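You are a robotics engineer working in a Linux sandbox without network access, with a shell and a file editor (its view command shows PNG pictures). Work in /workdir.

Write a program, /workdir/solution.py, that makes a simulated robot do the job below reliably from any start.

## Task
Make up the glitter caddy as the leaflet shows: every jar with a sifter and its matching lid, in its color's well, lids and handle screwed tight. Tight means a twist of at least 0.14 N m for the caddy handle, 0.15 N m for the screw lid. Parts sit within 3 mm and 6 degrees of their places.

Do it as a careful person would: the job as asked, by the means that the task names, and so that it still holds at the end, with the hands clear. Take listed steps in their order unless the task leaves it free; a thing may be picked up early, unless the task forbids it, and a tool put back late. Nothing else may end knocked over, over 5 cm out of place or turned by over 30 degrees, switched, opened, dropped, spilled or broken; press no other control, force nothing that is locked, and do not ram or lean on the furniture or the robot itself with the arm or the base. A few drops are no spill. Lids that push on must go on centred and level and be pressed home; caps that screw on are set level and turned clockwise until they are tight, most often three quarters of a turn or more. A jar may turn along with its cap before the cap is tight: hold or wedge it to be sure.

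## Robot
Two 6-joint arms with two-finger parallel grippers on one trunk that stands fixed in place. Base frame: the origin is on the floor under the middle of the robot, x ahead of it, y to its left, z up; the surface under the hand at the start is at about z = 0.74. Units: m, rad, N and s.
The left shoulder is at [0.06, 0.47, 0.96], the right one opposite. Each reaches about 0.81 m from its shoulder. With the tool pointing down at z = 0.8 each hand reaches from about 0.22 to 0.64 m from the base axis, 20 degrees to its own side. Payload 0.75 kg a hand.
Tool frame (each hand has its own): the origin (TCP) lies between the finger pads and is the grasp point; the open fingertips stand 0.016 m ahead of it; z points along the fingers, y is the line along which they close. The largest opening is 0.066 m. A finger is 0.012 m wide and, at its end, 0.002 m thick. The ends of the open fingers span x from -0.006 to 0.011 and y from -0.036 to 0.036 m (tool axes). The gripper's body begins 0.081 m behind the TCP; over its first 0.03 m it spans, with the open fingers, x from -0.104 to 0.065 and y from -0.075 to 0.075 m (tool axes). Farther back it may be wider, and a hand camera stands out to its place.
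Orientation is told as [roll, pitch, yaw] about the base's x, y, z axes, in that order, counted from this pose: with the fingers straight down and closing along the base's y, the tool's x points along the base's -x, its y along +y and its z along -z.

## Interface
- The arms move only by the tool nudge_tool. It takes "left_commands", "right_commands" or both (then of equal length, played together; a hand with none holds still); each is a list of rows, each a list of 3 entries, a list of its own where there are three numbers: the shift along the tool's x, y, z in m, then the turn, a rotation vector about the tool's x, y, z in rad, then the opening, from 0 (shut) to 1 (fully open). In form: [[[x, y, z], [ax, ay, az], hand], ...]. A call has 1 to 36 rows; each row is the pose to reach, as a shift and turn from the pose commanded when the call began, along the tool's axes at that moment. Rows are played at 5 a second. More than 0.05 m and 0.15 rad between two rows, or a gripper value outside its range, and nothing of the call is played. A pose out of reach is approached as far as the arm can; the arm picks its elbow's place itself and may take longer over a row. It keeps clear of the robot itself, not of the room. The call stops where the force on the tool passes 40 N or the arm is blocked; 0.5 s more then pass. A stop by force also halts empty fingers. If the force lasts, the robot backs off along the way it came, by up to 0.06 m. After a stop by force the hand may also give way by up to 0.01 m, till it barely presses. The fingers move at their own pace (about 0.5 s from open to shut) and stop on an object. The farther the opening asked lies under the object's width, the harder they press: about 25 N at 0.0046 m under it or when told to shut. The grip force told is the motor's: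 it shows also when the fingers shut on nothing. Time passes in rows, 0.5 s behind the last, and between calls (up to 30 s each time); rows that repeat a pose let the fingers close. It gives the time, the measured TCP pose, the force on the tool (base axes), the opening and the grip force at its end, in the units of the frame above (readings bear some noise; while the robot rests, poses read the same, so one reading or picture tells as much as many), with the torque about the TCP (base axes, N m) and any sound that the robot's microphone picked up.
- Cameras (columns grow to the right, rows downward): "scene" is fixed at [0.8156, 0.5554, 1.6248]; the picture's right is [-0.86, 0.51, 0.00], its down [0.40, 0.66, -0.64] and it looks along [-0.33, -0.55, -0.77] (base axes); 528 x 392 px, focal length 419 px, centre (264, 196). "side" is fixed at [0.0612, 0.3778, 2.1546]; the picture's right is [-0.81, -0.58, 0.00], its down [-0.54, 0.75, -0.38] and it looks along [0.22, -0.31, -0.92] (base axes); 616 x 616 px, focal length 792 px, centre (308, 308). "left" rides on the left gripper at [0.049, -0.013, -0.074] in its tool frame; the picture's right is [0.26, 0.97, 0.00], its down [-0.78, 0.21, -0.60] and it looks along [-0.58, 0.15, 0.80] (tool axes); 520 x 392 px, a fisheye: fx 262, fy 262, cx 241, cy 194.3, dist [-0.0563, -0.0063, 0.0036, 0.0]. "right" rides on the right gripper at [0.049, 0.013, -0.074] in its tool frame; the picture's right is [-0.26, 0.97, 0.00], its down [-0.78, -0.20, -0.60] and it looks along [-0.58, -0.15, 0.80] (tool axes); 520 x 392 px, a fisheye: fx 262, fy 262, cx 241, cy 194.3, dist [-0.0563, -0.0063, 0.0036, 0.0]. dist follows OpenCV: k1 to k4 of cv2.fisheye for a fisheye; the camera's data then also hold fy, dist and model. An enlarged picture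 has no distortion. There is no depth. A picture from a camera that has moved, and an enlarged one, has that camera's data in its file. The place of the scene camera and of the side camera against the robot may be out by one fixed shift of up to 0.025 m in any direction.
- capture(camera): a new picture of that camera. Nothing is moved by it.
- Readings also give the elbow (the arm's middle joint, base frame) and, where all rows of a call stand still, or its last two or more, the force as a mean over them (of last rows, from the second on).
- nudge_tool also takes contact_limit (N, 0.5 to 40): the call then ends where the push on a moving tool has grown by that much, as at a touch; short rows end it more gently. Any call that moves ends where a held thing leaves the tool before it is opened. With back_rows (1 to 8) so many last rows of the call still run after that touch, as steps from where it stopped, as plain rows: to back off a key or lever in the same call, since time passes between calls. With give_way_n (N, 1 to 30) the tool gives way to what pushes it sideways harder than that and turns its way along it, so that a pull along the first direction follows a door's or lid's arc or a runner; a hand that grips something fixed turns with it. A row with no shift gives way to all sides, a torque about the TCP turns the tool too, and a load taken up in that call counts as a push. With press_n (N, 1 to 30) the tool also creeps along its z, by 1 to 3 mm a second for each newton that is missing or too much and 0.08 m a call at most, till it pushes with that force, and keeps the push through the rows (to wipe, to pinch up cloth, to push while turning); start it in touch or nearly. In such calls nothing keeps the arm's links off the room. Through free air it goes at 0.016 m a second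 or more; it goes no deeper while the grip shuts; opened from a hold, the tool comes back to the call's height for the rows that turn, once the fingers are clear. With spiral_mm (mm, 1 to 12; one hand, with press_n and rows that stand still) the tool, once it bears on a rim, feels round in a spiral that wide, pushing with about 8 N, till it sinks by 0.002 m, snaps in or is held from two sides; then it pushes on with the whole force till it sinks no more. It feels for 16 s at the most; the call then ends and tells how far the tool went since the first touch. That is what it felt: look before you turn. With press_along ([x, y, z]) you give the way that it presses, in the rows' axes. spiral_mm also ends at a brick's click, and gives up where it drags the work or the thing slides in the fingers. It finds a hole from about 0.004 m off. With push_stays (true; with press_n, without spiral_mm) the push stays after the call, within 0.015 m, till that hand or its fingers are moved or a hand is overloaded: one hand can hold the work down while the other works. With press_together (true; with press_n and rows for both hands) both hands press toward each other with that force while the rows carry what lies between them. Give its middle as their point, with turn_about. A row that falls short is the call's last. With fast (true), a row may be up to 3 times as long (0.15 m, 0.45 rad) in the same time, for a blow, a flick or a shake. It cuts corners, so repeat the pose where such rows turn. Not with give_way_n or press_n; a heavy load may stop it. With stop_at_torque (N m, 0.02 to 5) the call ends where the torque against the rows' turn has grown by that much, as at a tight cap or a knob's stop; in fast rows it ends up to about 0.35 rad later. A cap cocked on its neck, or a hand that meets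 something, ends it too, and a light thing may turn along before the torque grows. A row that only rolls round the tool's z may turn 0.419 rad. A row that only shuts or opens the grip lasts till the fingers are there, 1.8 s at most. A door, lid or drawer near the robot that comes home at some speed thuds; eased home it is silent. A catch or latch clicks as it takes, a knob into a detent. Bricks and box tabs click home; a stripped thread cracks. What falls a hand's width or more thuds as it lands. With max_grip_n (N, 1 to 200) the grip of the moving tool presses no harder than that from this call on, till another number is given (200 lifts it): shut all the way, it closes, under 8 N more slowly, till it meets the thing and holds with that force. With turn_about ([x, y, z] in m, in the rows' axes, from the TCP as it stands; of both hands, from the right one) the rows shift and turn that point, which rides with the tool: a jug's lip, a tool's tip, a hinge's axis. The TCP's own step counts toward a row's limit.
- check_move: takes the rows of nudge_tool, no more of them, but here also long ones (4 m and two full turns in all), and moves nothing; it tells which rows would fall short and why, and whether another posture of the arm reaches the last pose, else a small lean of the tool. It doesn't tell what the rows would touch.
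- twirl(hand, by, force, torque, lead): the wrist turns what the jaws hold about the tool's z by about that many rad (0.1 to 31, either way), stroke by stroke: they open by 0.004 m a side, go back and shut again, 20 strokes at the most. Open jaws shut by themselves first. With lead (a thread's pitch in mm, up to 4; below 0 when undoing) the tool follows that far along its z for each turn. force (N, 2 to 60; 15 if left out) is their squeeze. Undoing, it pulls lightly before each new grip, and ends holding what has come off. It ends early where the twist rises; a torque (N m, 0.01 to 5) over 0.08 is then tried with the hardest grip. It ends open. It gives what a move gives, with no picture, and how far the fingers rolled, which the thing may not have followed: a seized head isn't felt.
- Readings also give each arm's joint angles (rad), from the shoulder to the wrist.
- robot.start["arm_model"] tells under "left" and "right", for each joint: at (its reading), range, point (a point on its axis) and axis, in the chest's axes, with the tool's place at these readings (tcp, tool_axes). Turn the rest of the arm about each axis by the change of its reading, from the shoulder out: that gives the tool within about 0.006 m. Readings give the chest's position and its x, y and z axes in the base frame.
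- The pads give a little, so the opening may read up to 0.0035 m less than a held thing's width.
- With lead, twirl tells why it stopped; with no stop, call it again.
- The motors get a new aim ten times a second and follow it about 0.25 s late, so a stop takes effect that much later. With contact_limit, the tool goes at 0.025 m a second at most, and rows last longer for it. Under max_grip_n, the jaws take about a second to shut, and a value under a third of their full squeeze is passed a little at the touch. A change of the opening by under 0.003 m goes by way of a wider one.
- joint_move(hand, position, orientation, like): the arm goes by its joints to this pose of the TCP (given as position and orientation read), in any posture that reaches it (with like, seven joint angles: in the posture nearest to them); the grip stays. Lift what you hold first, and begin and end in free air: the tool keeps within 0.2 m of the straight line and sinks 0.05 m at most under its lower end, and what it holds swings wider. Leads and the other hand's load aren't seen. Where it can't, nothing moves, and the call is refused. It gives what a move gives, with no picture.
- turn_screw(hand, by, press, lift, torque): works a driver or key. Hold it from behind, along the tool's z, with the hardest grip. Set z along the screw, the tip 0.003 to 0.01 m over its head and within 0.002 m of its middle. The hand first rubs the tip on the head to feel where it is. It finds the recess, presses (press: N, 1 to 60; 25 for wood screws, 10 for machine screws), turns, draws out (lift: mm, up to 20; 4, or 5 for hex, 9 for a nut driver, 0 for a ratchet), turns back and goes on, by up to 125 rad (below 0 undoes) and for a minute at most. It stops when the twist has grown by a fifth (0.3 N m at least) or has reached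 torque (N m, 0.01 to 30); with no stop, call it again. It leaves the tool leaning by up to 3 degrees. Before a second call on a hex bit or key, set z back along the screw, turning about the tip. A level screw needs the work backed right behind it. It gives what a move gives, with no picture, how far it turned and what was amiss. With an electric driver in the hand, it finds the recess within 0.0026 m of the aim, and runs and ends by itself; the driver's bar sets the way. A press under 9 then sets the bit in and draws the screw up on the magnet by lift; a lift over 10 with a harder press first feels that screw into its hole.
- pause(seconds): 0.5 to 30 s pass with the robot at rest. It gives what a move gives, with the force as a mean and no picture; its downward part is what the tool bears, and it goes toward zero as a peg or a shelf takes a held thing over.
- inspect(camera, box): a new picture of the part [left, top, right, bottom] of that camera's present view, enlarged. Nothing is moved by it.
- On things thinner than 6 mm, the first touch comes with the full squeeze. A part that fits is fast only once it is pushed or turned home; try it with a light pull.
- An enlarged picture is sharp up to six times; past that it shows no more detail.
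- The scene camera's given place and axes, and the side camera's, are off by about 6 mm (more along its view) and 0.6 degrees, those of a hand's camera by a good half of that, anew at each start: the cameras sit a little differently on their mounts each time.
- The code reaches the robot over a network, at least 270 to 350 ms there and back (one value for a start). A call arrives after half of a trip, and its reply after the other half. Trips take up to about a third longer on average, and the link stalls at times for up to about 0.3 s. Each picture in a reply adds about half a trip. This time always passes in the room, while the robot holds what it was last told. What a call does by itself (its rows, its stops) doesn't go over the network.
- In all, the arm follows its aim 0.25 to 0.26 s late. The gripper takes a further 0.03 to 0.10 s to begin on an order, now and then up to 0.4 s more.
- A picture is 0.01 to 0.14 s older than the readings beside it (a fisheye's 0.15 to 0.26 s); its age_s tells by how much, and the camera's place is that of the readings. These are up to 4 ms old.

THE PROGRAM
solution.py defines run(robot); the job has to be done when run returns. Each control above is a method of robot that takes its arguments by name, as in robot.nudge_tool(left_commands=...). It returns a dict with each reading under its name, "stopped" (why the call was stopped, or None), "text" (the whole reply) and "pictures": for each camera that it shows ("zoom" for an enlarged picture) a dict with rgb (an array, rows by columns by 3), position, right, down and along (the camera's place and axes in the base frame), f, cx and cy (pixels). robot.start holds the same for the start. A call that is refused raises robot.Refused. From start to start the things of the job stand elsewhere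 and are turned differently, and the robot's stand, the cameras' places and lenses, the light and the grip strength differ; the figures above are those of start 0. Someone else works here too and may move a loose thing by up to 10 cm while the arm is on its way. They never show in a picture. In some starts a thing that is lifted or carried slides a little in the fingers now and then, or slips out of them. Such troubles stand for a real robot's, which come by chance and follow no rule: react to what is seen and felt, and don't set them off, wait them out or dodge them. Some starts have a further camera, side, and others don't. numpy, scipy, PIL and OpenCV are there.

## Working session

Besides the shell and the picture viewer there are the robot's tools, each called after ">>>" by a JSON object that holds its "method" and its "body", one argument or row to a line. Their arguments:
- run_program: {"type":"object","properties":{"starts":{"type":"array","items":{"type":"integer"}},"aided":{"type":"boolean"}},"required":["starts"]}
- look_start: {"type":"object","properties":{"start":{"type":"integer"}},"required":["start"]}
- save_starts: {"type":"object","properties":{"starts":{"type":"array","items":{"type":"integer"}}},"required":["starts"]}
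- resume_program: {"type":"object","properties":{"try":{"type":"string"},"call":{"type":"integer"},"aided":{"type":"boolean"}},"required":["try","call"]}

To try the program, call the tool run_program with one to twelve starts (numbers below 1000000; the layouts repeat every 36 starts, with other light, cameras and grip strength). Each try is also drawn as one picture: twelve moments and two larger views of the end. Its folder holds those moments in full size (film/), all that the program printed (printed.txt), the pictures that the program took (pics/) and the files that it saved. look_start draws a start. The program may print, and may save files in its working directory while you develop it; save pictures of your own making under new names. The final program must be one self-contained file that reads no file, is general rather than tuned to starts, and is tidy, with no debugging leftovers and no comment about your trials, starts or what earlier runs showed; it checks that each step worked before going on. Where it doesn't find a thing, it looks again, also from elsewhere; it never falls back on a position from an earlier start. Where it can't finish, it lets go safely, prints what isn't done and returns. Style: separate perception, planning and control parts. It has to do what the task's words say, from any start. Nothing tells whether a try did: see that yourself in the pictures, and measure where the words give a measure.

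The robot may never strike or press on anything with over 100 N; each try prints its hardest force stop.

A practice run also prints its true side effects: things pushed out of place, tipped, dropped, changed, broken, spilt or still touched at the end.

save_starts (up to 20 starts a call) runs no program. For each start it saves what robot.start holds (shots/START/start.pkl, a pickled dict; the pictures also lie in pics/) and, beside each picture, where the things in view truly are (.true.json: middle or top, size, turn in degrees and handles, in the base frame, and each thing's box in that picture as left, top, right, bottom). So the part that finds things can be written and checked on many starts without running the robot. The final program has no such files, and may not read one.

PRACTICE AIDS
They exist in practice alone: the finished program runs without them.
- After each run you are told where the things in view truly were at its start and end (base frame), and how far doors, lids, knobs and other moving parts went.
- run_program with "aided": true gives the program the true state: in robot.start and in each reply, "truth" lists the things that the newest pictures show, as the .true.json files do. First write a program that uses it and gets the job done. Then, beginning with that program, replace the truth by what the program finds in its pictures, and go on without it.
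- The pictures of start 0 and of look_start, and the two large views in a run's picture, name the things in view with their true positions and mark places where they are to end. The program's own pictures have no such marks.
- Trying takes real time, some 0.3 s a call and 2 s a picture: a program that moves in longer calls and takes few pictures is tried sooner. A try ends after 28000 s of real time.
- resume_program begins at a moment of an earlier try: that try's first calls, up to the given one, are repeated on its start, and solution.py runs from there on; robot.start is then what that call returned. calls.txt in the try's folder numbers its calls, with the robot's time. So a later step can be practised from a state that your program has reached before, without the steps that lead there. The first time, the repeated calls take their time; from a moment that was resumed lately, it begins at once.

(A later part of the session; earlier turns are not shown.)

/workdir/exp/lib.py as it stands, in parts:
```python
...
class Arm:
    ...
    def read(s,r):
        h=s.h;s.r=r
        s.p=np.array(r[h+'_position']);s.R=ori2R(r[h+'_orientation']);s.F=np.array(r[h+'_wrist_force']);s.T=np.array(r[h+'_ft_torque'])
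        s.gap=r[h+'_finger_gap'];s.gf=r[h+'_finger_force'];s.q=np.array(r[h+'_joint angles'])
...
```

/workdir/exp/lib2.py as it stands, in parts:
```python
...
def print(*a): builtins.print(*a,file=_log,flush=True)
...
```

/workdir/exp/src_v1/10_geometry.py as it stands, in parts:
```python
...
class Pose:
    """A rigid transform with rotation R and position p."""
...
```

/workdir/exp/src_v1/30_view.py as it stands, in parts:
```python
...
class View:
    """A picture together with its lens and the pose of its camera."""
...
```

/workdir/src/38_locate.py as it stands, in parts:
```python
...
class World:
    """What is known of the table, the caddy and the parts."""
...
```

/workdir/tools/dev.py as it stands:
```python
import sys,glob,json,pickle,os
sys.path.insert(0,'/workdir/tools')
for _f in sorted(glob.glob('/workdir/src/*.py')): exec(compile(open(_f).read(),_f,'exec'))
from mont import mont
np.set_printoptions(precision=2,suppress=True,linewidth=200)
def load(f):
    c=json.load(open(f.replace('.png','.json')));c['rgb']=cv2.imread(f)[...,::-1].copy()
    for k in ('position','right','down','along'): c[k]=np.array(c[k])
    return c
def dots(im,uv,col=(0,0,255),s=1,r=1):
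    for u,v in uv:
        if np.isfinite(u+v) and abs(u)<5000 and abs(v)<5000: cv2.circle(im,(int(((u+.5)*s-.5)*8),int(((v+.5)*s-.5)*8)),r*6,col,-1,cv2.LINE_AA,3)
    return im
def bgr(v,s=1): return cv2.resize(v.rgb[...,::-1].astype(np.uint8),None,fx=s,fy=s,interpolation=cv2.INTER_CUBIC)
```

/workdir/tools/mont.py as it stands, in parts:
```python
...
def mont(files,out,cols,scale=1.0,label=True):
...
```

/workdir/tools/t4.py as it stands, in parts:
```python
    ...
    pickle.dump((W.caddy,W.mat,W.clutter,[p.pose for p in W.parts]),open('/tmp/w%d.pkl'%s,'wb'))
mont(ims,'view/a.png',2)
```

```bash
cd /workdir && grep -v "^  #" runs/022_start18/log.txt | cut -c1-170 | head -150
```

```text
CAL [496.8 -68.7 770.6] ax[0. 0.] misses [0.3 0.5 0.4 0.4 0.5 0.4 0.5 0.6 0.4 0.6 0.3 0.6] [ 0.3  0.3 -0.3 -2.7  2.7 -3.9 -0.8  0.2 -4.1  0.2  0.  -0. ] [ 0.4 -0.1 -0.  -
STOCK pink lid [ 443.8 -393.3  761.3] ax[0. 0.] TRUE d[ 0.2 -0.2 -2.3] tilt 0 yaw -96.0
STOCK gold lid [ 718.2 -318.7  751.5] ax[0. 0.] TRUE d[-1.3  1.  -0.5] tilt 0 yaw 67.0
STOCK green lid [ 344.1 -442.2  762.2] ax[0. 0.] TRUE d[ 0.3 -0.2 -3.2] tilt 0 yaw -16.0
STOCK blue lid [ 578.  -227.3  760.2] ax[0. 0.] TRUE d[-0.1  0.2 -1.2] tilt 0 yaw -42.0
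STOCK purple lid [ 457.5 -500.8  757.1] ax[  0.  -13.3] TRUE d[-13.5 107.2   1.9] tilt 0 yaw -96.0
STOCK pink jar [307.3 311.5 776.7] ax[0. 0.] TRUE d[-0.1 -0.4 -0.7] tilt 0 yaw -90.0
STOCK gold jar [559.9 251.3 775.9] ax[0. 0.] TRUE d[-0.3 -0.2  0.1] tilt 0 yaw 92.0
STOCK green jar [449.  372.2 772.7] ax[0. 0.] TRUE d[ 0.9 -0.8  3.3] tilt 0 yaw -116.0
STOCK blue jar [402.  280.3 776.4] ax[0. 0.] TRUE d[-0.1 -0.3 -0.4] tilt 0 yaw -164.0
STOCK purple jar [300.1 -58.5 776.7] ax[0. 0.] TRUE d[-0.2 -0.3 -0.7] tilt 0 yaw -5.0
STOCK white sifter [ 314.7 -236.5  757.8] ax[0. 0.] TRUE d[ 0.1  0.4 -1.8] tilt 0 yaw -1.0
STOCK white sifter [ 292.1 -182.2  757.7] ax[0. 0.] TRUE d[ 0.4  0.4 -1.7] tilt 0 yaw 19.0
STOCK white sifter [ 539.8 -470.1  757.5] ax[0. 0.] TRUE d[ 0.3 -0.5 -1.5] tilt 0 yaw -97.0
STOCK white sifter [323.2 144.7 755.6] ax[0. 0.] TRUE d[0.1 0.2 0.4] tilt 0 yaw 66.0
STOCK white sifter [395.   89.5 756. ] ax[0. 0.] TRUE d[-0.3  0.6 -0. ] tilt 0 yaw 106.0
STOCK brown handle [ 594.5 -388.3  805.5] ax[0. 0.] TRUE d[-0.4  0.  -1.5] tilt 0 yaw -26.0
PICK t92 purple jar for the purple well [300.1 -58.5 776.7] ax[0. 0.] right cost 1.7 slant 0 [ 393. -249.  776.] ax[0. 0.]
 spot True sup 0.55 vis 0.79 [299.7 -59.9 777.4] ax[-0.2 -0.1] TRUE d[ 0.2  1.  -1.4] tilt 0 yaw -5.0
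 lined [-0.7 -1.   4.9]
 hold sup 0.50 vis 0.75 grip pt [-0.6  0.1  8.5] ax [ 0.3 -0. ] [298.4 -63.  832.4] ax[0.2 0.9] TRUE d[ 0.5  1.1 -2.4] tilt 1 yaw -5.0
 hold sup 0.49 vis 0.58 grip pt [-0.4 -0.2  8.6] ax [ 0.3 -0. ] [ 411.  -242.5  812.8] ax[ 0.3 -0. ] TRUE d[ 0.8  0.4 -2.8] tilt 0 yaw -35.0
 spot True sup 0.61 vis 0.65 [ 393.2 -249.4  778.4] ax[-0.2  0.2] TRUE d[ 0.5  0.5 -2.4] tilt 0 yaw -35.0
DRAG [378.  -78.  770.6]
 caddy sup 0.80 vis 1.00 step [-0.5  0.2 -0.   0.1] TRUE d[ 0.6  0.  -0.6  0.4]
 caddy sup 0.77 vis 1.00 step [-0.1 -0.1  0.  -0. ] TRUE d[ 0.7  0.1 -0.6  0.4]
 lined [-1.2 -1.9  6.9]
 caddy sup 0.77 vis 1.00 step [-118.5   -5.5    0.     0. ] TRUE d[ 8.7 -3.2 -0.6 -1.6]
 caddy sup 0.79 vis 1.00 step [ 7.7 -3.3 -0.  -1.7] TRUE d[-0.   0.1 -0.6  0.2]
PICK t165 purple jar for the purple well [ 393.2 -249.4  778.4] ax[-0.2  0.2] right cost 0.0 slant 0 seat
 spot True sup 0.55 vis 0.76 [ 393.1 -249.4  778.5] ax[-0.2  0.1] TRUE d[ 0.6  0.4 -2.5] tilt 0 yaw -35.0
 lined [-0.3 -0.4  7.3]
 hold sup 0.46 vis 0.64 grip pt [-1.2 -0.4  8. ] ax [-0.1 -0. ] [ 390.2 -251.4  832.7] ax[0.8 0.5] TRUE d[ 0.5  0.5 -2.7] tilt 1 yaw -35.0
 hold sup 0.49 vis 0.61 grip pt [-1.  -0.1  7.1] ax [-0.2 -0.1] [ 422.2 -129.7  823.8] ax[0.3 0. ] TRUE d[ 0.9  0.4 -2.8] tilt 1 yaw -19.0
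 caddy sup 0.78 vis 0.33 step [-0.3  0.1  0.1 -0. ] TRUE d[ 0.3 -0.  -0.7  0.2]
 lined [-0.4  0.3  2.2]
 inserted [1.1 0.7 1.6] TRUE d[ 1.1  1.1 -2.3] tilt 0 yaw -19.0
 measure jar sup 0.79 vis 0.59 [0.8 0.7 2.3] ax[-0.3 -0.2] TRUE d[ 1.4  1.  -3. ] tilt 0 yaw -19.0
PICK t194 pink jar for the pink well [307.3 311.5 776.7] ax[0. 0.] left cost 0.8 slant 30 seat
 spot True sup 0.57 vis 1.00 [307.2 309.4 778.2] ax[0.2 0. ] TRUE d[ 0.1  1.7 -2.2] tilt 0 yaw -90.0
 lined [-0.2 -4.6  6.6]
 hold sup 0.61 vis 0.92 grip pt [0.5 1.  7.1] ax [29.5  0.1] [305.6 309.2 834.2] ax[ 0.6 -0.7] TRUE d[-0.4  2.9 -2.2] tilt 1 yaw -91.0
 hold sup 0.48 vis 0.81 grip pt [ 0.  -1.1  7.7] ax [29.7  0.4] [427.1 -41.1 850.8] ax[ 0.4 -0.3] TRUE d[ 0.  -1.2 -2.8] tilt 1 yaw 119.0
 caddy sup 0.79 vis 0.38 step [0.3 0.4 0.1 0. ] TRUE d[-0.  -0.4 -0.8  0.1]
 lined [-1.6  1.4 -2.7]
 inserted [-1.2  0.7  1.7] TRUE d[ 0.1 -0.9 -2.5] tilt 1 yaw 119.0
 measure jar sup 0.45 vis 1.00 [-1.2  0.3  1.8] ax[ 0.2 -0.1] TRUE d[ 0.1 -0.5 -2.6] tilt 0 yaw 119.0
PICK t238 blue jar for the blue well [402.  280.3 776.4] ax[0. 0.] left cost 0.6 slant 20 seat
 spot True sup 0.63 vis 1.00 [401.4 279.8 777.6] ax[-0.1 -0.1] TRUE d[ 0.5  0.2 -1.6] tilt 0 yaw -164.0
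 lined [-1.3  0.3  2.2]
 hold sup 0.57 vis 0.74 grip pt [-1.1 -0.9  6.7] ax [19.7 -0.1] [398.  280.5 833. ] ax[ 0.6 -0.4] TRUE d[ 0.9 -0.4 -2. ] tilt 1 yaw -164.0
 hold sup 0.41 vis 0.74 grip pt [-1.9 -1.3  6.8] ax [19.1 -0.1] [328.1 -96.6 850.3] ax[-0.1  0.1] TRUE d[ 0.4 -0.6 -2.3] tilt 1 yaw 151.0
 caddy sup 0.80 vis 0.53 step [ 0.5 -0.3  0.1 -0. ] TRUE d[-0.5 -0.1 -0.9  0.2]
 lined [-0.5 -0.   3. ]
 inserted [-0.2 -0.7  2. ] TRUE d[ 0.2 -0.2 -2.9] tilt 1 yaw 151.0
 measure jar sup 0.57 vis 0.91 [-0.2 -0.5  2.3] ax[0.2 0. ] TRUE d[ 0.2 -0.4 -3.3] tilt 0 yaw 151.0
PICK t273 gold jar for the gold well [559.9 251.3 775.9] ax[0. 0.] left cost 0.2 slant 10 seat
 spot False sup -0.28 vis 1.00 [559.9 251.3 775.9] ax[0. 0.] TRUE d[-52.8 -39.6   0.1] tilt 0 yaw 89.0
ROUND gold jar [483.5 193.4 775.9] ax[0. 0.] TRUE d[0.4 0.6 0.1] tilt 0 yaw 91.0
PICK t284 gold jar for the gold well [483.5 193.4 775.9] ax[0. 0.] left cost 0.2 slant 10 seat
 spot True sup 0.43 vis 1.00 [484.  193.2 776.9] ax[ 0.1 -0.1] TRUE d[-0.2  0.8 -0.9] tilt 0 yaw 91.0
 lined [-0.2  0.1  6. ]
 hold sup 0.30 vis 0.70 grip pt [-1.9 -0.9  6.1] ax [ 9.7 -0. ] [481.6 192.9 833.3] ax[ 0.7 -0.2] TRUE d[ 0.3 -0.8 -2.3] tilt 1 yaw 91.0
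 hold sup 0.50 vis 0.78 grip pt [-2.5 -1.4  7.2] ax [ 9.8 -0.2] [407.9 -18.6 849. ] ax[ 0.1 -0.3] TRUE d[-0.5  0.5 -2. ] tilt 0 yaw 62.0
 caddy sup 0.68 vis 0.64 step [-0.4 -0.2  0.1 -0.1] TRUE d[-0.1  0.  -1.   0.2]
 lined [-0.3  0.4  2.2]
 inserted [0.3 0.2 1. ] TRUE d[ 0.1  0.7 -1.9] tilt 0 yaw 62.0
 measure jar sup 0.41 vis 0.92 [0.5 0.2 1.3] ax[0.1 0.1] TRUE d[-0.1 -0.3 -2.3] tilt 0 yaw 62.0
PICK t314 green jar for the green well [449.  372.2 772.7] ax[0. 0.] left cost 0.1 slant 10 seat
 spot False sup 0.35 vis 1.00 [449.  372.2 772.7] ax[0. 0.] TRUE d[ 0.9 -0.8  3.3] tilt 0 yaw -116.0
ROUND green jar [451.2 372.2 771.5] ax[0. 0.] TRUE d[-1.2 -0.8  4.5] tilt 0 yaw -116.0
PICK t324 green jar for the green well [451.2 372.2 771.5] ax[0. 0.] left cost 0.1 slant 10 seat
 spot False sup 0.30 vis 1.00 [451.2 372.2 771.5] ax[0. 0.] TRUE d[-1.2 -0.8  4.5] tilt 0 yaw -116.0
ROUND green jar [450.1 371.6 776. ] ax[0. 0.] TRUE d[-0.2 -0.2  0. ] tilt 0 yaw -116.0
PICK t334 green jar for the green well [450.1 371.6 776. ] ax[0. 0.] left cost 0.1 slant 10 seat
 spot True sup 0.50 vis 1.00 [449.8 371.3 777.3] ax[-0.4  0.1] TRUE d[ 0.1  0.2 -1.3] tilt 0 yaw -116.0
 lined [-2.5  0.2  7.6]
 hold sup 0.47 vis 0.77 grip pt [ 1.7 -1.1  7.5] ax [10.4 -0.1] [445.8 371.1 832.9] ax[ 0.4 -0.3] TRUE d[ 1.2  0.4 -1.9] tilt 1 yaw -116.0
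 hold sup 0.52 vis 0.75 grip pt [ 0.4 -1.3  7.9] ax [ 9.9 -0.2] [336.3 -37.9 852. ] ax[-0.3  0.1] TRUE d[-0.1  0.6 -3. ] tilt 0 yaw -161.0
 caddy sup 0.76 vis 0.82 step [ 0.5 -0.2  0.   0.1] TRUE d[-0.6  0.2 -1.   0.2]
 lined [-0.4 -0.3  0.8]
 inserted [-0.   0.7  1.5] TRUE d[ 0.  -0.  -2.5] tilt 1 yaw -161.0
 measure jar sup 0.54 vis 0.93 [0.1 0.2 1.4] ax[0.1 0.6] TRUE d[-0.1  0.4 -2.4] tilt 0 yaw -161.0
PICK t364 white sifter for the purple well [ 539.8 -470.1  757.5] ax[0. 0.] right cost 0.0 slant 0 seat
 spot True sup 0.91 vis 0.91 [ 539.7 -470.2  756. ] ax[0.4 0. ] TRUE d[ 0.5 -0.4 -0. ] tilt 0 yaw -97.0
 lined [0.3 0.  3.6]
 hold sup 0.78 vis 0.67 grip pt [ 0.2 -0.3  8.9] ax [ 1.5 -0.2] [ 536.9 -471.5  810.8] ax[2.4 0.4] TRUE d[ 0.2 -0.1  0.2] tilt 1 yaw -97.0
 hold sup 0.87 vis 0.61 grip pt [ 0.1 -0.3 10.2] ax [ 2.1 -0.2] [ 424.5 -116.9  831.7] ax[0.2 0.4] TRUE d[-0.2 -0.4  1.3] tilt 2 yaw -70.0
 caddy sup 0.74 vis 0.68 step [-0.7  0.1 -0.  -0. ] TRUE d[ 0.1  0.1 -1.   0.2]
 centre jar sup 0.48 vis 1.00 off seat [1.2 1.1 0. ] TRUE d[ 0.8  0.7 -1. ] tilt 0 yaw -19.0
 lined [-0.6 -0.   5.7]
 inserted [-0.4 -0.3 -1.5] TRUE d[-0.8  0.   1.5] tilt 3 yaw -70.0
 measure sifter sup 0.83 vis 1.00 [-0.8 -0.6 -1.2] ax[0.1 0.1] TRUE d[0.7 0.3 0.2] tilt 0 yaw -71.0
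PICK t401 white sifter for the pink well [ 314.7 -236.5  757.8] ax[0. 0.] right cost 0.0 slant 0 seat
 spot True sup 1.02 vis 0.74 [ 314.7 -237.   756.6] ax[0.3 0.4] TRUE d[ 0.2  1.  -0.6] tilt 0 yaw -1.0
 lined [-0.5 -0.2  7. ]
 hold sup 0.80 vis 0.63 grip pt [-1.6 -0.2  7.4] ax [ 0.6 -0.1] [ 312.7 -240.   811. ] ax[1.2 1.4] TRUE d[ 0.1 -0.  -0. ] tilt 1 yaw -2.0
 hold sup 0.85 vis 0.69 grip pt [-1.7 -0.6  7.7] ax [ 0.3 -0. ] [470.8 -66.9 839.9] ax[0.2 0.4] TRUE d[0.  0.  1.1] tilt 1 yaw -2.0
 caddy sup 0.71 vis 0.64 step [ 0.2  0.2 -0.   0.1] TRUE d[-0.1 -0.1 -1.   0.1]
 centre jar sup 0.60 vis 1.00 off seat [-1.1 -0.6  0.1] TRUE d[ 1.   0.6 -1. ] tilt 0 yaw 119.0
 lined [0.4 0.2 5.9]
 inserted [ 0.5  0.1 -0.3] TRUE d[-0.6  0.5  0.3] tilt 1 yaw -2.0
 measure sifter sup 0.66 vis 1.00 [-0.1 -0.1 -1.6] ax[ 0.4 -0. ] TRUE d[ 0.1 -0.3  0.5] tilt 0 yaw -2.0
PICK t427 white sifter for the blue well [ 292.1 -182.2  757.7] ax[0. 0.] right cost 0.0 slant 0 seat
 spot True sup 0.87 vis 0.84 [ 292.  -182.7  756.7] ax[0.5 0.4] TRUE d[ 0.5  1.  -0.7] tilt 0 yaw 19.0
 lined [-0.2 -0.2  6.2]
 hold sup 0.78 vis 0.66 grip pt [-1.1 -0.2  8.7] ax [-0.1 -0.1] [ 290.7 -184.9  811. ] ax[1.2 1. ] TRUE d[-0.2  0.2 -0. ] tilt 1 yaw 18.0
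 hold sup 0.79 vis 0.64 grip pt [-1.3 -0.5  9.2] ax [-0.1 -0.3] [ 359.4 -105.4  840.6] ax[0.4 0.3] TRUE d[0.  0.8 0.4] tilt 0 yaw 18.0
 caddy sup 0.74 vis 0.75 step [-0.1 -0.4 -0.  -0. ] TRUE d[ 0.   0.3 -0.9  0.1]
 centre jar sup 0.60 vis 1.00 off seat [-0.1 -1.1  0.1] TRUE d[ 0.6  0.7 -1. ] tilt 0 yaw 151.0
 lined [-0.1  0.1  5.7]
 inserted [ 0.2  0.4 -1.7] TRUE d[-0.7  0.4  0.7] tilt 1 yaw 18.0
 measure sifter sup 0.65 vis 1.00 [-0.1  0.2 -1.2] ax[0.3 0.5] TRUE d[-0.4  0.6  0.2] tilt 0 yaw 18.0
PICK t453 white sifter for the gold well [395.   89.5 756. ] ax[0. 0.] left cost 0.2 slant 10 seat
 spot True sup 0.99 vis 0.82 [394.5  89.6 756. ] ax[-0.2 -0. ] TRUE d[ 0.2  0.4 -0. ] tilt 0 yaw 106.0
 lined [-1.   0.3  3.3]
 hold sup 0.83 vis 0.67 grip pt [-3.8 -0.8  8.2] ax [8.1 0.4] [394.5  89.1 811.1] ax[-0.5  0.9] TRUE d[-0.8  1.   0.9] tilt 1 yaw 106.0
 hold sup 0.66 vis 0.69 grip pt [-4.  -0.9  7.9] ax [9.8 0.7] [416.8 -30.4 843. ] ax[ 1.4 -1.7] TRUE d[-1.5  1.2  0. ] tilt 2 yaw 91.0
 caddy sup 0.77 vis 0.56 step [ 0.5  0.2  0.1 -0.2] TRUE d[-0.5  0.1 -1.   0.3]
 centre jar sup 0.24 vis 1.00 off seat [0.6 0.  0. ] TRUE d[-0.6 -0.  -1.1] tilt 0 yaw 62.0
 lined [ 0.  -0.6  4.6]
 inserted [-0.9  0.5  1.2] TRUE d[-0.7  1.5  0.8] tilt 0 yaw 90.0
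 measure sifter sup 0.80 vis 1.00 [-1.6  0.7 -1.2] ax[-0.  -0.1] TRUE d[0.  1.3 0.1] tilt 0 yaw 90.0
PICK t487 white sifter for the green well [323.2 144.7 755.6] ax[0. 0.] left cost 0.1 slant 10 seat
 spot True sup 0.94 vis 0.82 [323.2 144.1 755.7] ax[-0.3 -0. ] TRUE d[0.1 0.8 0.3] tilt 0 yaw 66.0
 lined [-1.4  1.4  4.9]
 hold sup 0.75 vis 0.72 grip pt [ 0.3 -0.9  7.3] ax [11.3  0.2] [320.7 146.  810.4] ax[ 1.9 -1. ] TRUE d[-0.4  1.   0.6] tilt 1 yaw 65.0
 hold sup 0.79 vis 0.67 grip pt [ 0.2 -1.2  7.1] ax [13.2  0.4] [349.9 -53.5 841.3] ax[ 1.5 -2. ] TRUE d[ 0.1  1.1 -0.3] tilt 1 yaw 50.0
 caddy sup 0.80 vis 0.95 step [ 0.1 -0.   0.   0.1] TRUE d[-0.6  0.1 -1.1  0.1]
 centre jar sup 0.26 vis 0.89 off seat [-0.1  0.5  0. ] TRUE d[ 0.1  0.1 -1.1] tilt 0 yaw -161.0
 lined [0.5 0.1 4.5]
 inserted [ 0.3 -0.5  2.5] TRUE d[-0.2  0.5 -0.5] tilt 4 yaw 50.0
 measure sifter sup 0.84 vis 1.00 [ 0.1 -1.  -0.6] ax[ 0.7 -0.4] TRUE d[ 0.1  0.1 -0.5] tilt 0 yaw 52.0
PICK t515 purple lid for the purple well [ 457.5 -500.8  757.1] ax[  0.  -13.3] right cost 0.1 slant 0 seat
 spot True sup 0.75 vis 0.98 [ 457.8 -500.2  756.5] ax[  0.  -13.5] TRUE d[-13.8 106.7   2.5] tilt 0 yaw -96.0
 lined [-0.7 -1.7  6.6]
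 hold sup 0.81 vis 0.70 grip pt [-2.1 -0.4  5. ] ax [0.6 0.3] [ 457.7 -502.2  813.6] ax[  0.8 -13.4] TRUE d[-13.7 108.6 -54.6] tilt 0 yaw -96.0
 hold sup 0.78 vis 0.59 grip pt [-2.1  0.9  6.7] ax [-0.5  0.1] [ 377.4 -142.2  844. ] ax[1.2 0.3] TRUE d[200.6 -84.9 -85. ] tilt 0 yaw -42.0
 caddy sup 0.76 vis 0.84 step [-0.3 -0.5  0.1  0. ] TRUE d[-0.3  0.6 -1.1  0.1]
 centre jar sup 0.65 vis 1.00 off seat [2.1 0.1 0. ] TRUE d[-1.6  2.2 -1.1] tilt 0 yaw -19.0
 centre sifter sup 0.86 vis 1.00 off seat [-1.9  0.2 -0.1] TRUE d[ 0.3  1.  -1.1] tilt 0 yaw -71.0
 lined [-0.1 -0.3  6.3]
 inserted [-0.5  0.5  5.5] TRUE d[170.9 -87.3 -58.7] tilt 0 yaw -42.0
 measure lid sup 0.68 vis 0.91 [-0.6 -1.4  1.6] ax[-0.2 -0.3] TRUE d[171.1 -85.4 -54.7] tilt 0 yaw -42.0
 lined [-0.5 -0.3  2.3]
 measure lid sup 0.68 vis 0.91 [-0.2 -0.  -0.1] ax[-0.5 -0.3] TRUE d[170.6 -86.7 -53. ] tilt 0 yaw -42.0
 lined [0.8 0.3 7.6]
 caddy sup 0.78 vis 0.89 step [0.2 0.8 0.  0.2] TRUE d[ 0.5  0.8 -1.1 -0.1]
 measure lid sup 0.75 vis 0.94 [-1.3  1.7 -1.8] ax[-1.  -0.2] TRUE d[171.3 -89.3 -51.4] tilt 0 yaw -42.0
PICK t611 pink lid for the pink well [ 443.8 -393.3  761.3] ax[0. 0.] right cost 0.0 slant 0 seat
```

View /workdir/runs/022_start18/film.png

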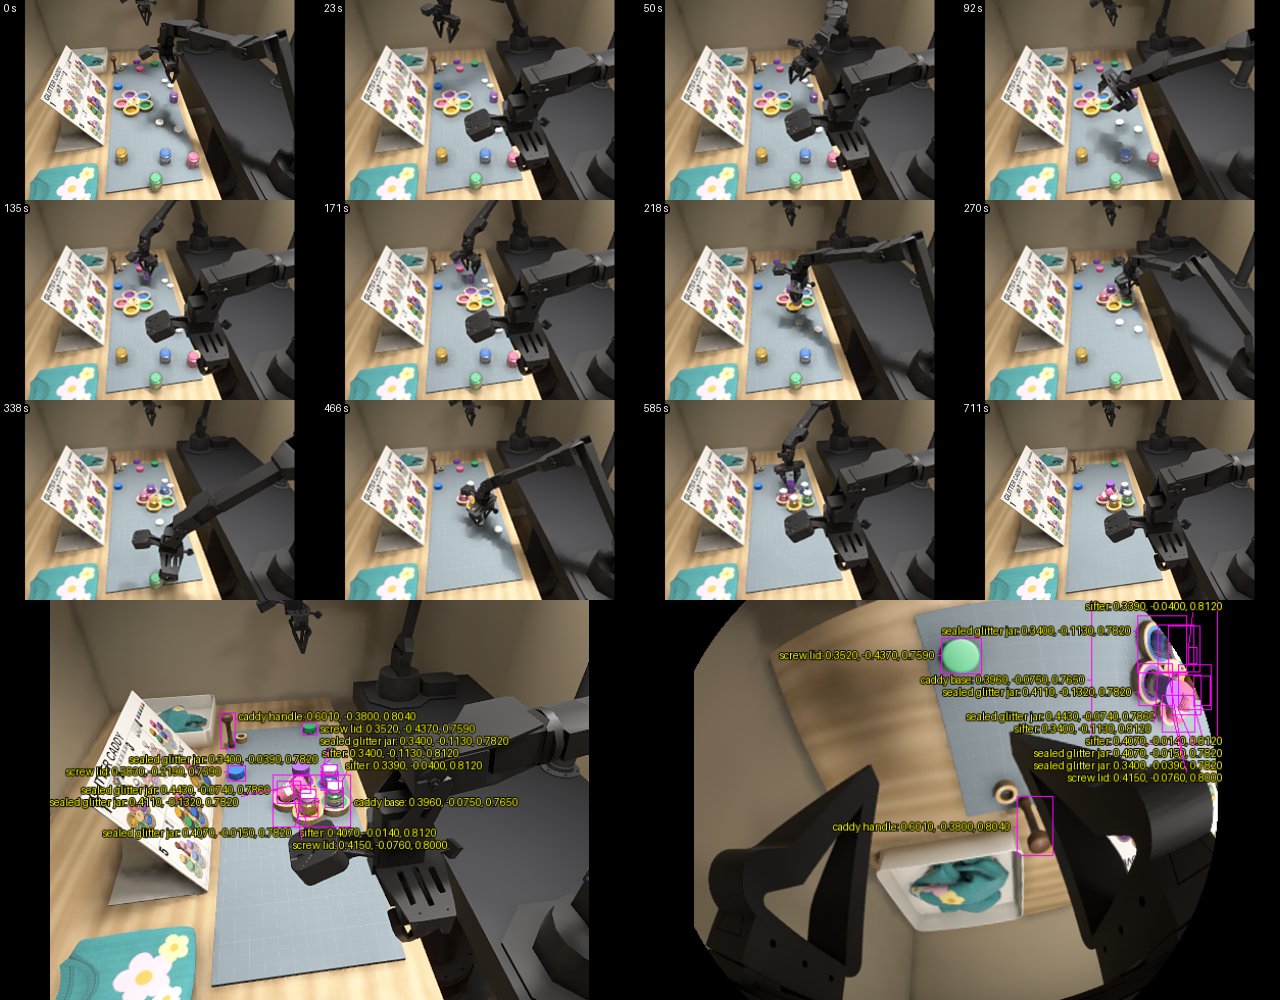

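```bash
cd /workdir && awk '/PICK t515/{f=1} f' runs/022_start18/log.txt | cut -c1-190 | awk '/inserted/{g=1} /PICK/{g=0} g' | grep -v zoom
```

```text
 inserted [-0.5  0.5  5.5] TRUE d[170.9 -87.3 -58.7] tilt 0 yaw -42.0
  #305 nudge r 36 {'press': 4.0, 'stop_': 0.12} t560 [ 406.  -139.4  820.9] q6 2.06 F [-2 -3  7] Tz 0.00 gap 43.0/31  
  #306 joint r 0  t561 [ 406.  -139.4  821.1] q6 2.06 F [2 0 2] Tz 0.04 gap 43.0/30  
  #307 nudge r 2  t562 [ 405.8 -139.6  820.5] q6 2.06 F [4 3 0] Tz -0.05 gap 56.2/0  
  #308 nudge r 12  t566 [ 405.4 -140.1  820.5] q6 -2.53 F [ 0  0 -1] Tz -0.03 gap 56.2/0  
 measure lid sup 0.68 vis 0.91 [-0.6 -1.4  1.6] ax[-0.2 -0.3] TRUE d[171.1 -85.4 -54.7] tilt 0 yaw -42.0
  #310 nudge r 4  t568 [ 405.3 -143.3  828.6] q6 -2.53 F [ 1  1 -5] Tz -0.05 gap 56.2/0  
  #311 nudge r 3  t570 [ 409.7 -142.4  833.4] q6 -2.52 F [ 2  2 -3] Tz 0.07 gap 56.2/0  
  #312 nudge r 4  t571 [ 406.8 -140.6  830.8] q6 -2.52 F [-3 -3  1] Tz 0.02 gap 56.2/0  
  #313 nudge r 3  t573 [ 405.5 -142.5  827.5] q6 -2.53 F [-5 -5  0] Tz 0.03 gap 56.2/0  
  #314 nudge r 2  t574 [ 406.5 -141.9  828.1] q6 -2.52 F [-6 -4  1] Tz -0.04 gap 56.2/0  
 lined [-0.5 -0.3  2.3]
  #315 nudge r 3  t575 [ 408.4 -140.2  825.2] q6 -2.52 F [1 1 2] Tz 0.01 gap 56.2/0  
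  #316 nudge r 2  t577 [ 408.3 -140.6  824.9] q6 -2.53 F [-3 -2  5] Tz 0.01 gap 43.5/33  
  #317 nudge r 36 {'press': 4.0, 'stop_': 0.12} t585 [ 406.  -138.   822.3] q6 2.11 F [-4 -1  6] Tz -0.01 gap 43.5/33  
  #318 joint r 0  t586 [ 405.9 -137.9  822.5] q6 2.11 F [0 1 2] Tz 0.04 gap 43.5/33  
  #319 nudge r 2  t588 [ 405.8 -138.2  821.8] q6 2.11 F [4 3 1] Tz -0.04 gap 55.5/0  
  #320 nudge r 12  t591 [ 405.8 -138.6  821.8] q6 -2.52 F [3 3 1] Tz 0.07 gap 55.5/0  
 measure lid sup 0.68 vis 0.91 [-0.2 -0.  -0.1] ax[-0.5 -0.3] TRUE d[170.6 -86.7 -53. ] tilt 0 yaw -42.0
  #322 nudge r 3  t593 [ 404.5 -142.1  827.7] q6 -2.53 F [ 1  1 -4] Tz 0.02 gap 55.5/0  
  #323 nudge r 2  t594 [ 408.1 -140.   831.6] q6 -2.53 F [-2 -2 -2] Tz 0.01 gap 55.5/0  
 lined [0.8 0.3 7.6]
  #324 nudge r 5  t596 [ 406.9 -140.3  823.4] q6 -2.53 F [0 0 3] Tz 0.08 gap 55.5/0  
  #325 nudge r 2  t598 [ 406.9 -140.1  823. ] q6 -2.53 F [2 1 6] Tz 0.00 gap 44.3/33  
  #326 nudge r 36 {'press': 16.0, 'stop_': 0.19} t607 [ 406.5 -137.   822.1] q6 -1.44 F [ 0 -1  5] Tz -0.04 gap 44.3/33 stopped in row 27 (right hand): the torque grew by the amount asked; t
  #327 joint r 0  t608 [ 406.6 -137.1  822.2] q6 -1.45 F [2 3 2] Tz -0.03 gap 44.3/33  
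  #328 nudge r 2  t609 [ 406.3 -136.9  822.1] q6 -1.45 F [0 0 1] Tz 0.07 gap 56.3/0  
  #329 nudge r 6  t611 [ 404.9 -139.1  877. ] q6 -1.44 F [ 2  2 -4] Tz -0.03 gap 56.3/0  
 caddy sup 0.78 vis 0.89 step [0.2 0.8 0.  0.2] TRUE d[ 0.5  0.8 -1.1 -0.1]
 measure lid sup 0.75 vis 0.94 [-1.3  1.7 -1.8] ax[-1.  -0.2] TRUE d[171.3 -89.3 -51.4] tilt 0 yaw -42.0
 inserted [-0.8 -1.5  5.1] TRUE d[-0.7  1.2 -1.1] tilt 4 yaw 90.0
  #378 nudge r 36 {'press': 4.0, 'stop_': 0.12} t698 [457.6 -79.6 860.3] q6 -0.49 F [-5 -5  1] Tz -0.01 gap 43.0/31 stopped in row 19 (right hand): the force on the tool passed its limit at 
  #379 joint r 0  t699 [457.1 -79.1 865.5] q6 -0.50 F [-8 -8  0] Tz -0.02 gap 43.0/30  ['stops so far: 1, the hardest at 40 N']
  #380 nudge r 2  t700 [456.4 -80.7 853.1] q6 -0.49 F [ 5  5 -3] Tz 0.02 gap 56.2/0  ['stops so far: 1, the hardest at 40 N']
  #381 nudge r 6  t702 [457.  -79.4 861.8] q6 -2.53 F [4 4 0] Tz -0.02 gap 56.2/0  ['stops so far: 1, the hardest at 40 N']
SETBACK the lid for the pink well isn't where it was put sup 0.15 vis 0.82
  #383 nudge r 17  t708 [ 458.8 -337.9 1011. ] q6 -1.04 F [9 3 2] Tz 0.04 gap 56.2/0  ['stops so far: 1, the hardest at 40 N']
  #384 nudge r 13  t711 [ 360.9 -469.9 1016.7] q6 0.07 F [7 1 1] Tz 0.10 gap 56.2/0  ['stops so far: 1, the hardest at 40 N']
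```

```bash
cd /workdir && grep -v "^  #" runs/022_start7/log.txt | cut -c1-170 | tail -n 8
```

```text
 lined [-0.2 -0.3  6.1]
 inserted [-1.3  0.2  2. ] TRUE d[ 0.9 -0.7 -3.8] tilt 1 yaw 135.0
 measure jar sup 0.41 vis 1.00 [-1.1  0.   1.1] ax[-0.3  0.2] TRUE d[ 0.8 -0.6 -2.9] tilt 0 yaw 135.0
PICK t486 green jar for the green well [340.7 376.1 777.7] ax[0. 0.] left cost 0.5 slant 20 seat
 spot True sup 0.54 vis 1.00 [341.1 376.3 778.6] ax[0.3 0.3] TRUE d[-0.8 -0.3 -2.6] tilt 0 yaw 128.0
 lined [1.6 1.8 6.7]
 hold sup 0.40 vis 0.41 grip pt [-4.5  0.3 -0. ] ax [19.1  0. ] [337.2 376.2 844. ] ax[1.9 0.6] TRUE d[ -0.9  -0.2 -41. ] tilt 2 yaw 134.0
SETBACK the jar for the green well can't be set down as it is held sup 0.40 vis 0.41
```

```bash
cd /workdir && awk '/PICK t611/{f=1} f' runs/022_start18/log.txt | cut -c1-250 | grep -v zoom | awk '/lined/{c++} c>=1' | head -70 | awk '!/^  #/ || /#3(5[0-9]|7[5-9])/'; grep -n "^ *378" runs/022_start18/calls.txt | cut -c1-600
```

```text
 lined [-0.9 -0.6  2. ]
 hold sup 0.76 vis 0.68 grip pt [-1.3 -0.5  6.3] ax [-0.1 -0.2] [ 441.  -394.8  816. ] ax[1. 0.] TRUE d[ 0.   0.3 -1. ] tilt 1 yaw -96.0
 hold sup 0.83 vis 0.69 grip pt [-1.6  1.   6.5] ax [ 1.8 -0.5] [419.7 -83.  848.2] ax[-1.9 -0.4] TRUE d[-0.1  0.8 -0.2] tilt 1 yaw 84.0
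 caddy sup 0.74 vis 0.82 step [ 0.2 -0.6 -0.   0.1] TRUE d[ 0.3  1.4 -1.1 -0.2]
 centre jar sup 0.71 vis 1.00 off seat [ 2.3 -0.1  0. ] TRUE d[-3.1  0.4 -1.1] tilt 0 yaw 119.0
 centre sifter sup 0.81 vis 1.00 off seat [-3.5 -0.9 -0. ] TRUE d[ 0.3  1.2 -1.1] tilt 0 yaw -2.0
 lined [ 0.2 -0.5  2.9]
  #350 nudge r 4  t649 [423.9 -84.1 846.2] q6 -2.54 F [ 1  1 -1] Tz 0.00 gap 43.2/31  
 hold sup 0.56 vis 0.70 grip pt [-0.7 -0.3  4.1] ax [-1.4 -0.7] [422.8 -84.1 840.1] ax[3.7 1.7] TRUE d[ 0.8 -0.2 -1.1] tilt 23 yaw 91.0
 caddy sup 0.77 vis 0.82 step [ 0.2  0.3 -0.  -0. ] TRUE d[ 0.1  1.1 -1.1 -0.1]
 centre jar sup 0.55 vis 1.00 off seat [ 2.6 -0.4  0. ] TRUE d[-4.6  0.4 -1.1] tilt 0 yaw 120.0
 centre sifter sup 0.68 vis 1.00 off seat [-5.  -0.8 -0. ] TRUE d[-0.6  1.2 -1.1] tilt 0 yaw 4.0
  #352 nudge r 4  t652 [448.6 -82.5 847.8] q6 -2.55 F [-8 -7  0] Tz 0.02 gap 43.2/31  
  #353 nudge r 2  t653 [450.3 -81.4 847.3] q6 -2.55 F [-7 -7  2] Tz -0.04 gap 43.2/31  
  #354 nudge r 2  t654 [450.4 -81.4 843.6] q6 -2.55 F [6 5 0] Tz 0.06 gap 43.2/32  
  #355 nudge r 3  t655 [449.2 -81.8 843.7] q6 -2.55 F [ 7  7 -2] Tz 0.02 gap 43.2/31  
 lined [-0.2 -0.3  2.4]
  #356 nudge r 10  t658 [451.5 -80.1 832.4] q6 -2.55 F [-4 -5 11] Tz 0.00 gap 43.2/32  
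  #357 nudge r 5  t660 [447.6 -83.1 846.5] q6 -2.55 F [ 2  1 -4] Tz -0.02 gap 43.0/32  
  #358 nudge r 4  t662 [421.4 -85.  845.4] q6 -2.52 F [5 5 0] Tz -0.01 gap 43.0/31  
 hold sup 0.69 vis 0.70 grip pt [-0.7  0.6  4.3] ax [-4.2 -1.1] [420.8 -85.8 839.1] ax[3.1 1.8] TRUE d[ 0.9  0.5 -1.1] tilt 13 yaw 90.0
 caddy sup 0.75 vis 0.82 step [-0.  -0.2 -0.  -0.1] TRUE d[ 0.2  1.3 -1.1 -0. ]
 centre jar sup 0.66 vis 1.00 off seat [ 2.2 -0.3  0. ] TRUE d[-4.2  0.6 -1.1] tilt 0 yaw 119.0
 centre sifter sup 0.83 vis 1.00 off seat [-4.3 -1.3 -0. ] TRUE d[ 0.1  1.  -1.1] tilt 0 yaw 6.0
 lined [-0.1  0.   4.4]
 hold sup 0.78 vis 0.80 grip pt [1.4 1.3 3.9] ax [-17.4  -0.8] [419.6 -86.2 841.7] ax[13.3  3.6] TRUE d[-0.9  0.9 -0.7] tilt 21 yaw 91.0
 caddy sup 0.75 vis 0.81 step [-0.2  0.  -0.   0.1] TRUE d[ 0.3  1.3 -1.  -0.1]
 centre jar sup 0.71 vis 1.00 off seat [ 0.8 -0.5 -0. ] TRUE d[-2.6  0.7 -1. ] tilt 0 yaw 121.0
 centre sifter sup 0.75 vis 1.00 off seat [-3.  -1.1 -0. ] TRUE d[-0.6  0.8 -1. ] tilt 0 yaw 9.0
 lined [-0.2 -0.2  1.1]
 hold sup 0.69 vis 0.90 grip pt [1.5 1.3 3.6] ax [-18.9  -0.7] [409.6 -89.3 841.3] ax[1.9 0.7] TRUE d[-0.1  1.2 -1.3] tilt 8 yaw 90.0
 caddy sup 0.61 vis 0.89 step [-0.1  0.1 -0.  -0. ] TRUE d[ 0.4  1.2 -1.  -0.1]
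 centre jar sup 0.00 vis 0.00 off seat [ 0.8 -0.5 -0. ] TRUE d[-1.5  1.6 -1. ] tilt 0 yaw 120.0
 centre sifter sup 0.79 vis 1.00 off seat [-1.5  0.2 -0. ] TRUE d[-0.   1.4 -0.9] tilt 0 yaw 10.0
  #375 nudge r 5  t688 [443.2 -83.1 846.4] q6 -2.35 F [-7 -6  1] Tz 0.02 gap 43.0/30  
  #376 nudge r 2  t689 [445.3 -81.1 846.5] q6 -2.34 F [-3 -3  1] Tz -0.01 gap 43.0/31  
 lined [0.1 0.3 6.6]
  #377 nudge r 8  t692 [445.6 -82.3 822.1] q6 -2.33 F [-1  0  4] Tz -0.06 gap 43.0/31  
 inserted [-0.8 -1.5  5.1] TRUE d[-0.7  1.2 -1.1] tilt 4 yaw 90.0
  #378 nudge r 36 {'press': 4.0, 'stop_': 0.12} t698 [457.6 -79.6 860.3] q6 -0.49 F [-5 -5  1] Tz -0.01 gap 43.0/31 stopped in row 19 (right hand): the force on the tool passed its limit at 40 N (the readings are from after the stop); the command ['r
  #379 joint r 0  t699 [457.1 -79.1 865.5] q6 -0.50 F [-8 -8  0] Tz -0.02 gap 43.0/30  ['stops so far: 1, the hardest at 40 N']
SETBACK the lid for the pink well isn't where it was put sup 0.15 vis 0.82
378:378 697.9 s nudge_tool
```

```bash
cd /workdir && cat > tools/ev.py <<'EOF'
exec(open('/workdir/tools/data.py').read())
def P_(r): return None if r is None else Pose(*r)
def events(run):
    d=glob.glob('/workdir/runs/'+run)[0];E=pickle.load(open(d+'/events.pkl','rb'))
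    fs=sorted([f for f in glob.glob(d+'/pics/*_zoom.png')],key=lambda f:int(os.path.basename(f).split('_')[0]))
    byn={int(os.path.basename(f).split('_')[0]):f for f in fs}
    if len(fs)==len(E):
        for e,f in zip(E,fs): e['file']=f
    else: print('pictures',len(fs),'events',len(E))
    return E
def state(e):
    v=View(load(e['file']),P_(e['cam']),e['cast']);W=World();W.caddy=P_(e['caddy'])
    for p,(r,pl,w) in zip(W.parts,e['parts']): p.pose,p.placed,p.well=P_(r),pl,w
    return v,W
EOF
cat > tools/last.py <<'EOF'
exec(open('/workdir/tools/ev.py').read())
E=events(sys.argv[1]);lo,hi=int(sys.argv[2]),int(sys.argv[3]);size=int(sys.argv[4]) if len(sys.argv)>4 else 380;ims=[]
for e in E:
    if lo<=e['n']<=hi:
        v,W=state(e);im=(255*(bgr(v,size/520)/255)**.75).astype(np.uint8);cv2.putText(im,'%d %s'%(e['n'],e['who'][-1]),(2,12),0,.45,(0,255,255));ims.append(im)
mont(ims,'view/a.png',min(len(ims),1530//size))
EOF
python tools/last.py 022_start18 331 384; ls runs/022_start18/pics | wc -l
```

```text
192
```

View /workdir/view/a.png

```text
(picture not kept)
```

```bash
cd /workdir && awk '/PICK t486/{f=1} f' runs/022_start7/log.txt | cut -c1-200 | tail -n 10; grep -h "hold sup" runs/022_start7/log.txt | cut -c1-150; python tools/last.py 022_start7 248 262 500
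```

```text
  #255 nudge l 4  t495 [346.  380.  798.6] q6 2.63 F [0 0 2] Tz -0.06 gap 62.1/0  
 lined [1.6 1.8 6.7]
  #256 nudge l 4  t496 [344.1 377.9 789.4] q6 2.63 F [0 1 3] Tz -0.08 gap 62.1/0  
  #257 nudge l 2  t498 [343.9 378.  789.1] q6 2.63 F [4 2 7] Tz -0.10 gap 42.3/34  
  #258 nudge l 6  t500 [340.8 378.6 845.4] q6 2.58 F [ 1  0 -6] Tz -0.01 gap 34.8/32  
  #259 zoom ['pick', 'check_hold']
 hold sup 0.40 vis 0.41 grip pt [-4.5  0.3 -0. ] ax [19.1  0. ] [337.2 376.2 844. ] ax[1.9 0.6] TRUE d[ -0.9  -0.2 -41. ] tilt 2 yaw 134.0
SETBACK the jar for the green well can't be set down as it is held sup 0.40 vis 0.41
  #260 nudge l 15  t505 [364.3 446.4 971.3] q6 0.63 F [ 2  0 -4] Tz 0.04 gap 34.8/32  
  #261 nudge l 7  t507 [ 358.3  470.4 1015.5] q6 -0.02 F [ 3  0 -2] Tz 0.01 gap 34.8/32  
 hold sup 0.74 vis 0.69 grip pt [-2.2 -1.   5.9] ax [ 0.1 -0.1] [ 422.9 -220.7  814.9] ax[0.9 0.7] TRUE d[-0.3 -0.7 -0.9] tilt 1 yaw 71.0
 hold sup 0.83 vis 0.80 grip pt [-1.6  0.5  5.6] ax [ 2.1 -0.2] [ 519.4 -350.4  799.8] ax[-2.1  0.5] TRUE d[ 0.2 -0.3 -1.8] tilt 0 yaw -154.0
 hold sup 0.54 vis 0.76 grip pt [-0.6 -1.4  7.3] ax [-0.   0.1] [345.8 300.6 832.6] ax[ 0.8 -0.2] TRUE d[-0.   0.4 -2.6] tilt 1 yaw 76.0
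 hold sup 0.38 vis 0.50 grip pt [-1.1 -0.9  7.7] ax [0.4 0. ] [376.7  28.  814.5] ax[ 0.2 -0.5] TRUE d[ 0.2 -0.7 -2.5] tilt 0 yaw 46.0
 hold sup 0.44 vis 0.80 grip pt [ 1.8 -0.6 10. ] ax [10.1 -0. ] [364.2  35.6 834.1] ax[-0.3  0.4] TRUE d[ 1.5  0.6 -2.1] tilt 0 yaw 46.0
 hold sup 0.49 vis 0.78 grip pt [ 2.  -0.3 12. ] ax [10.3 -0.3] [ 448.7 -182.1  818. ] ax[1.  0.5] TRUE d[ 0.7 -0.1 -3. ] tilt 1 yaw 33.0
 hold sup 0.63 vis 0.91 grip pt [ 1.  -1.4  9. ] ax [0.3 0.1] [483.7 141.9 834.5] ax[ 0.5 -0.2] TRUE d[ 0.3 -0.9 -3.5] tilt 1 yaw 165.0
 hold sup 0.61 vis 0.58 grip pt [ 0.7 -1.6  9.2] ax [ 0.8 -0. ] [377.2  27.1 817.3] ax[-0.2  0.1] TRUE d[ 0.6 -0.8 -3.3] tilt 1 yaw 150.0
 hold sup 0.55 vis 0.81 grip pt [-1.1 -0.1  9.7] ax [10.  -0.1] [365.8  36.6 833.4] ax[-0.   0.7] TRUE d[ 2.  -0.4 -1.4] tilt 0 yaw 150.0
 hold sup 0.48 vis 0.90 grip pt [-0.9 -0.3 10.3] ax [ 9.7 -0.2] [ 485.3 -127.1  848.9] ax[0.3 0.2] TRUE d[ 0.6 -0.9 -2.9] tilt 1 yaw 135.0
 hold sup 0.56 vis 0.85 grip pt [-0.9 -0.9  8.5] ax [37.  -0.1] [624.7 232.  829.6] ax[0.3 0. ] TRUE d[ 1.7 -1.  -2.6] tilt 1 yaw 164.0
 hold sup 0.39 vis 0.81 grip pt [-0.9 -1.   8.6] ax [36.2 -0.2] [340.8 -93.9 850. ] ax[-0.1  0. ] TRUE d[ 0.9 -2.1 -3. ] tilt 2 yaw 134.0
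 hold sup 0.39 vis 0.89 grip pt [-0.  -0.9  6.5] ax [19.9  0.1] [523.1 446.  824.1] ax[0.5 0.1] TRUE d[ 0.7  0.4 -2.1] tilt 1 yaw -165.0
 hold sup 0.49 vis 0.84 grip pt [-1.4 -1.   7.3] ax [19.5  0. ] [431.  -35.1 851. ] ax[0.  0.1] TRUE d[ 0.2 -1.3 -3. ] tilt 1 yaw 135.0
 hold sup 0.40 vis 0.41 grip pt [-4.5  0.3 -0. ] ax [19.1  0. ] [337.2 376.2 844. ] ax[1.9 0.6] TRUE d[ -0.9  -0.2 -41. ] tilt 2 yaw 134.0
```

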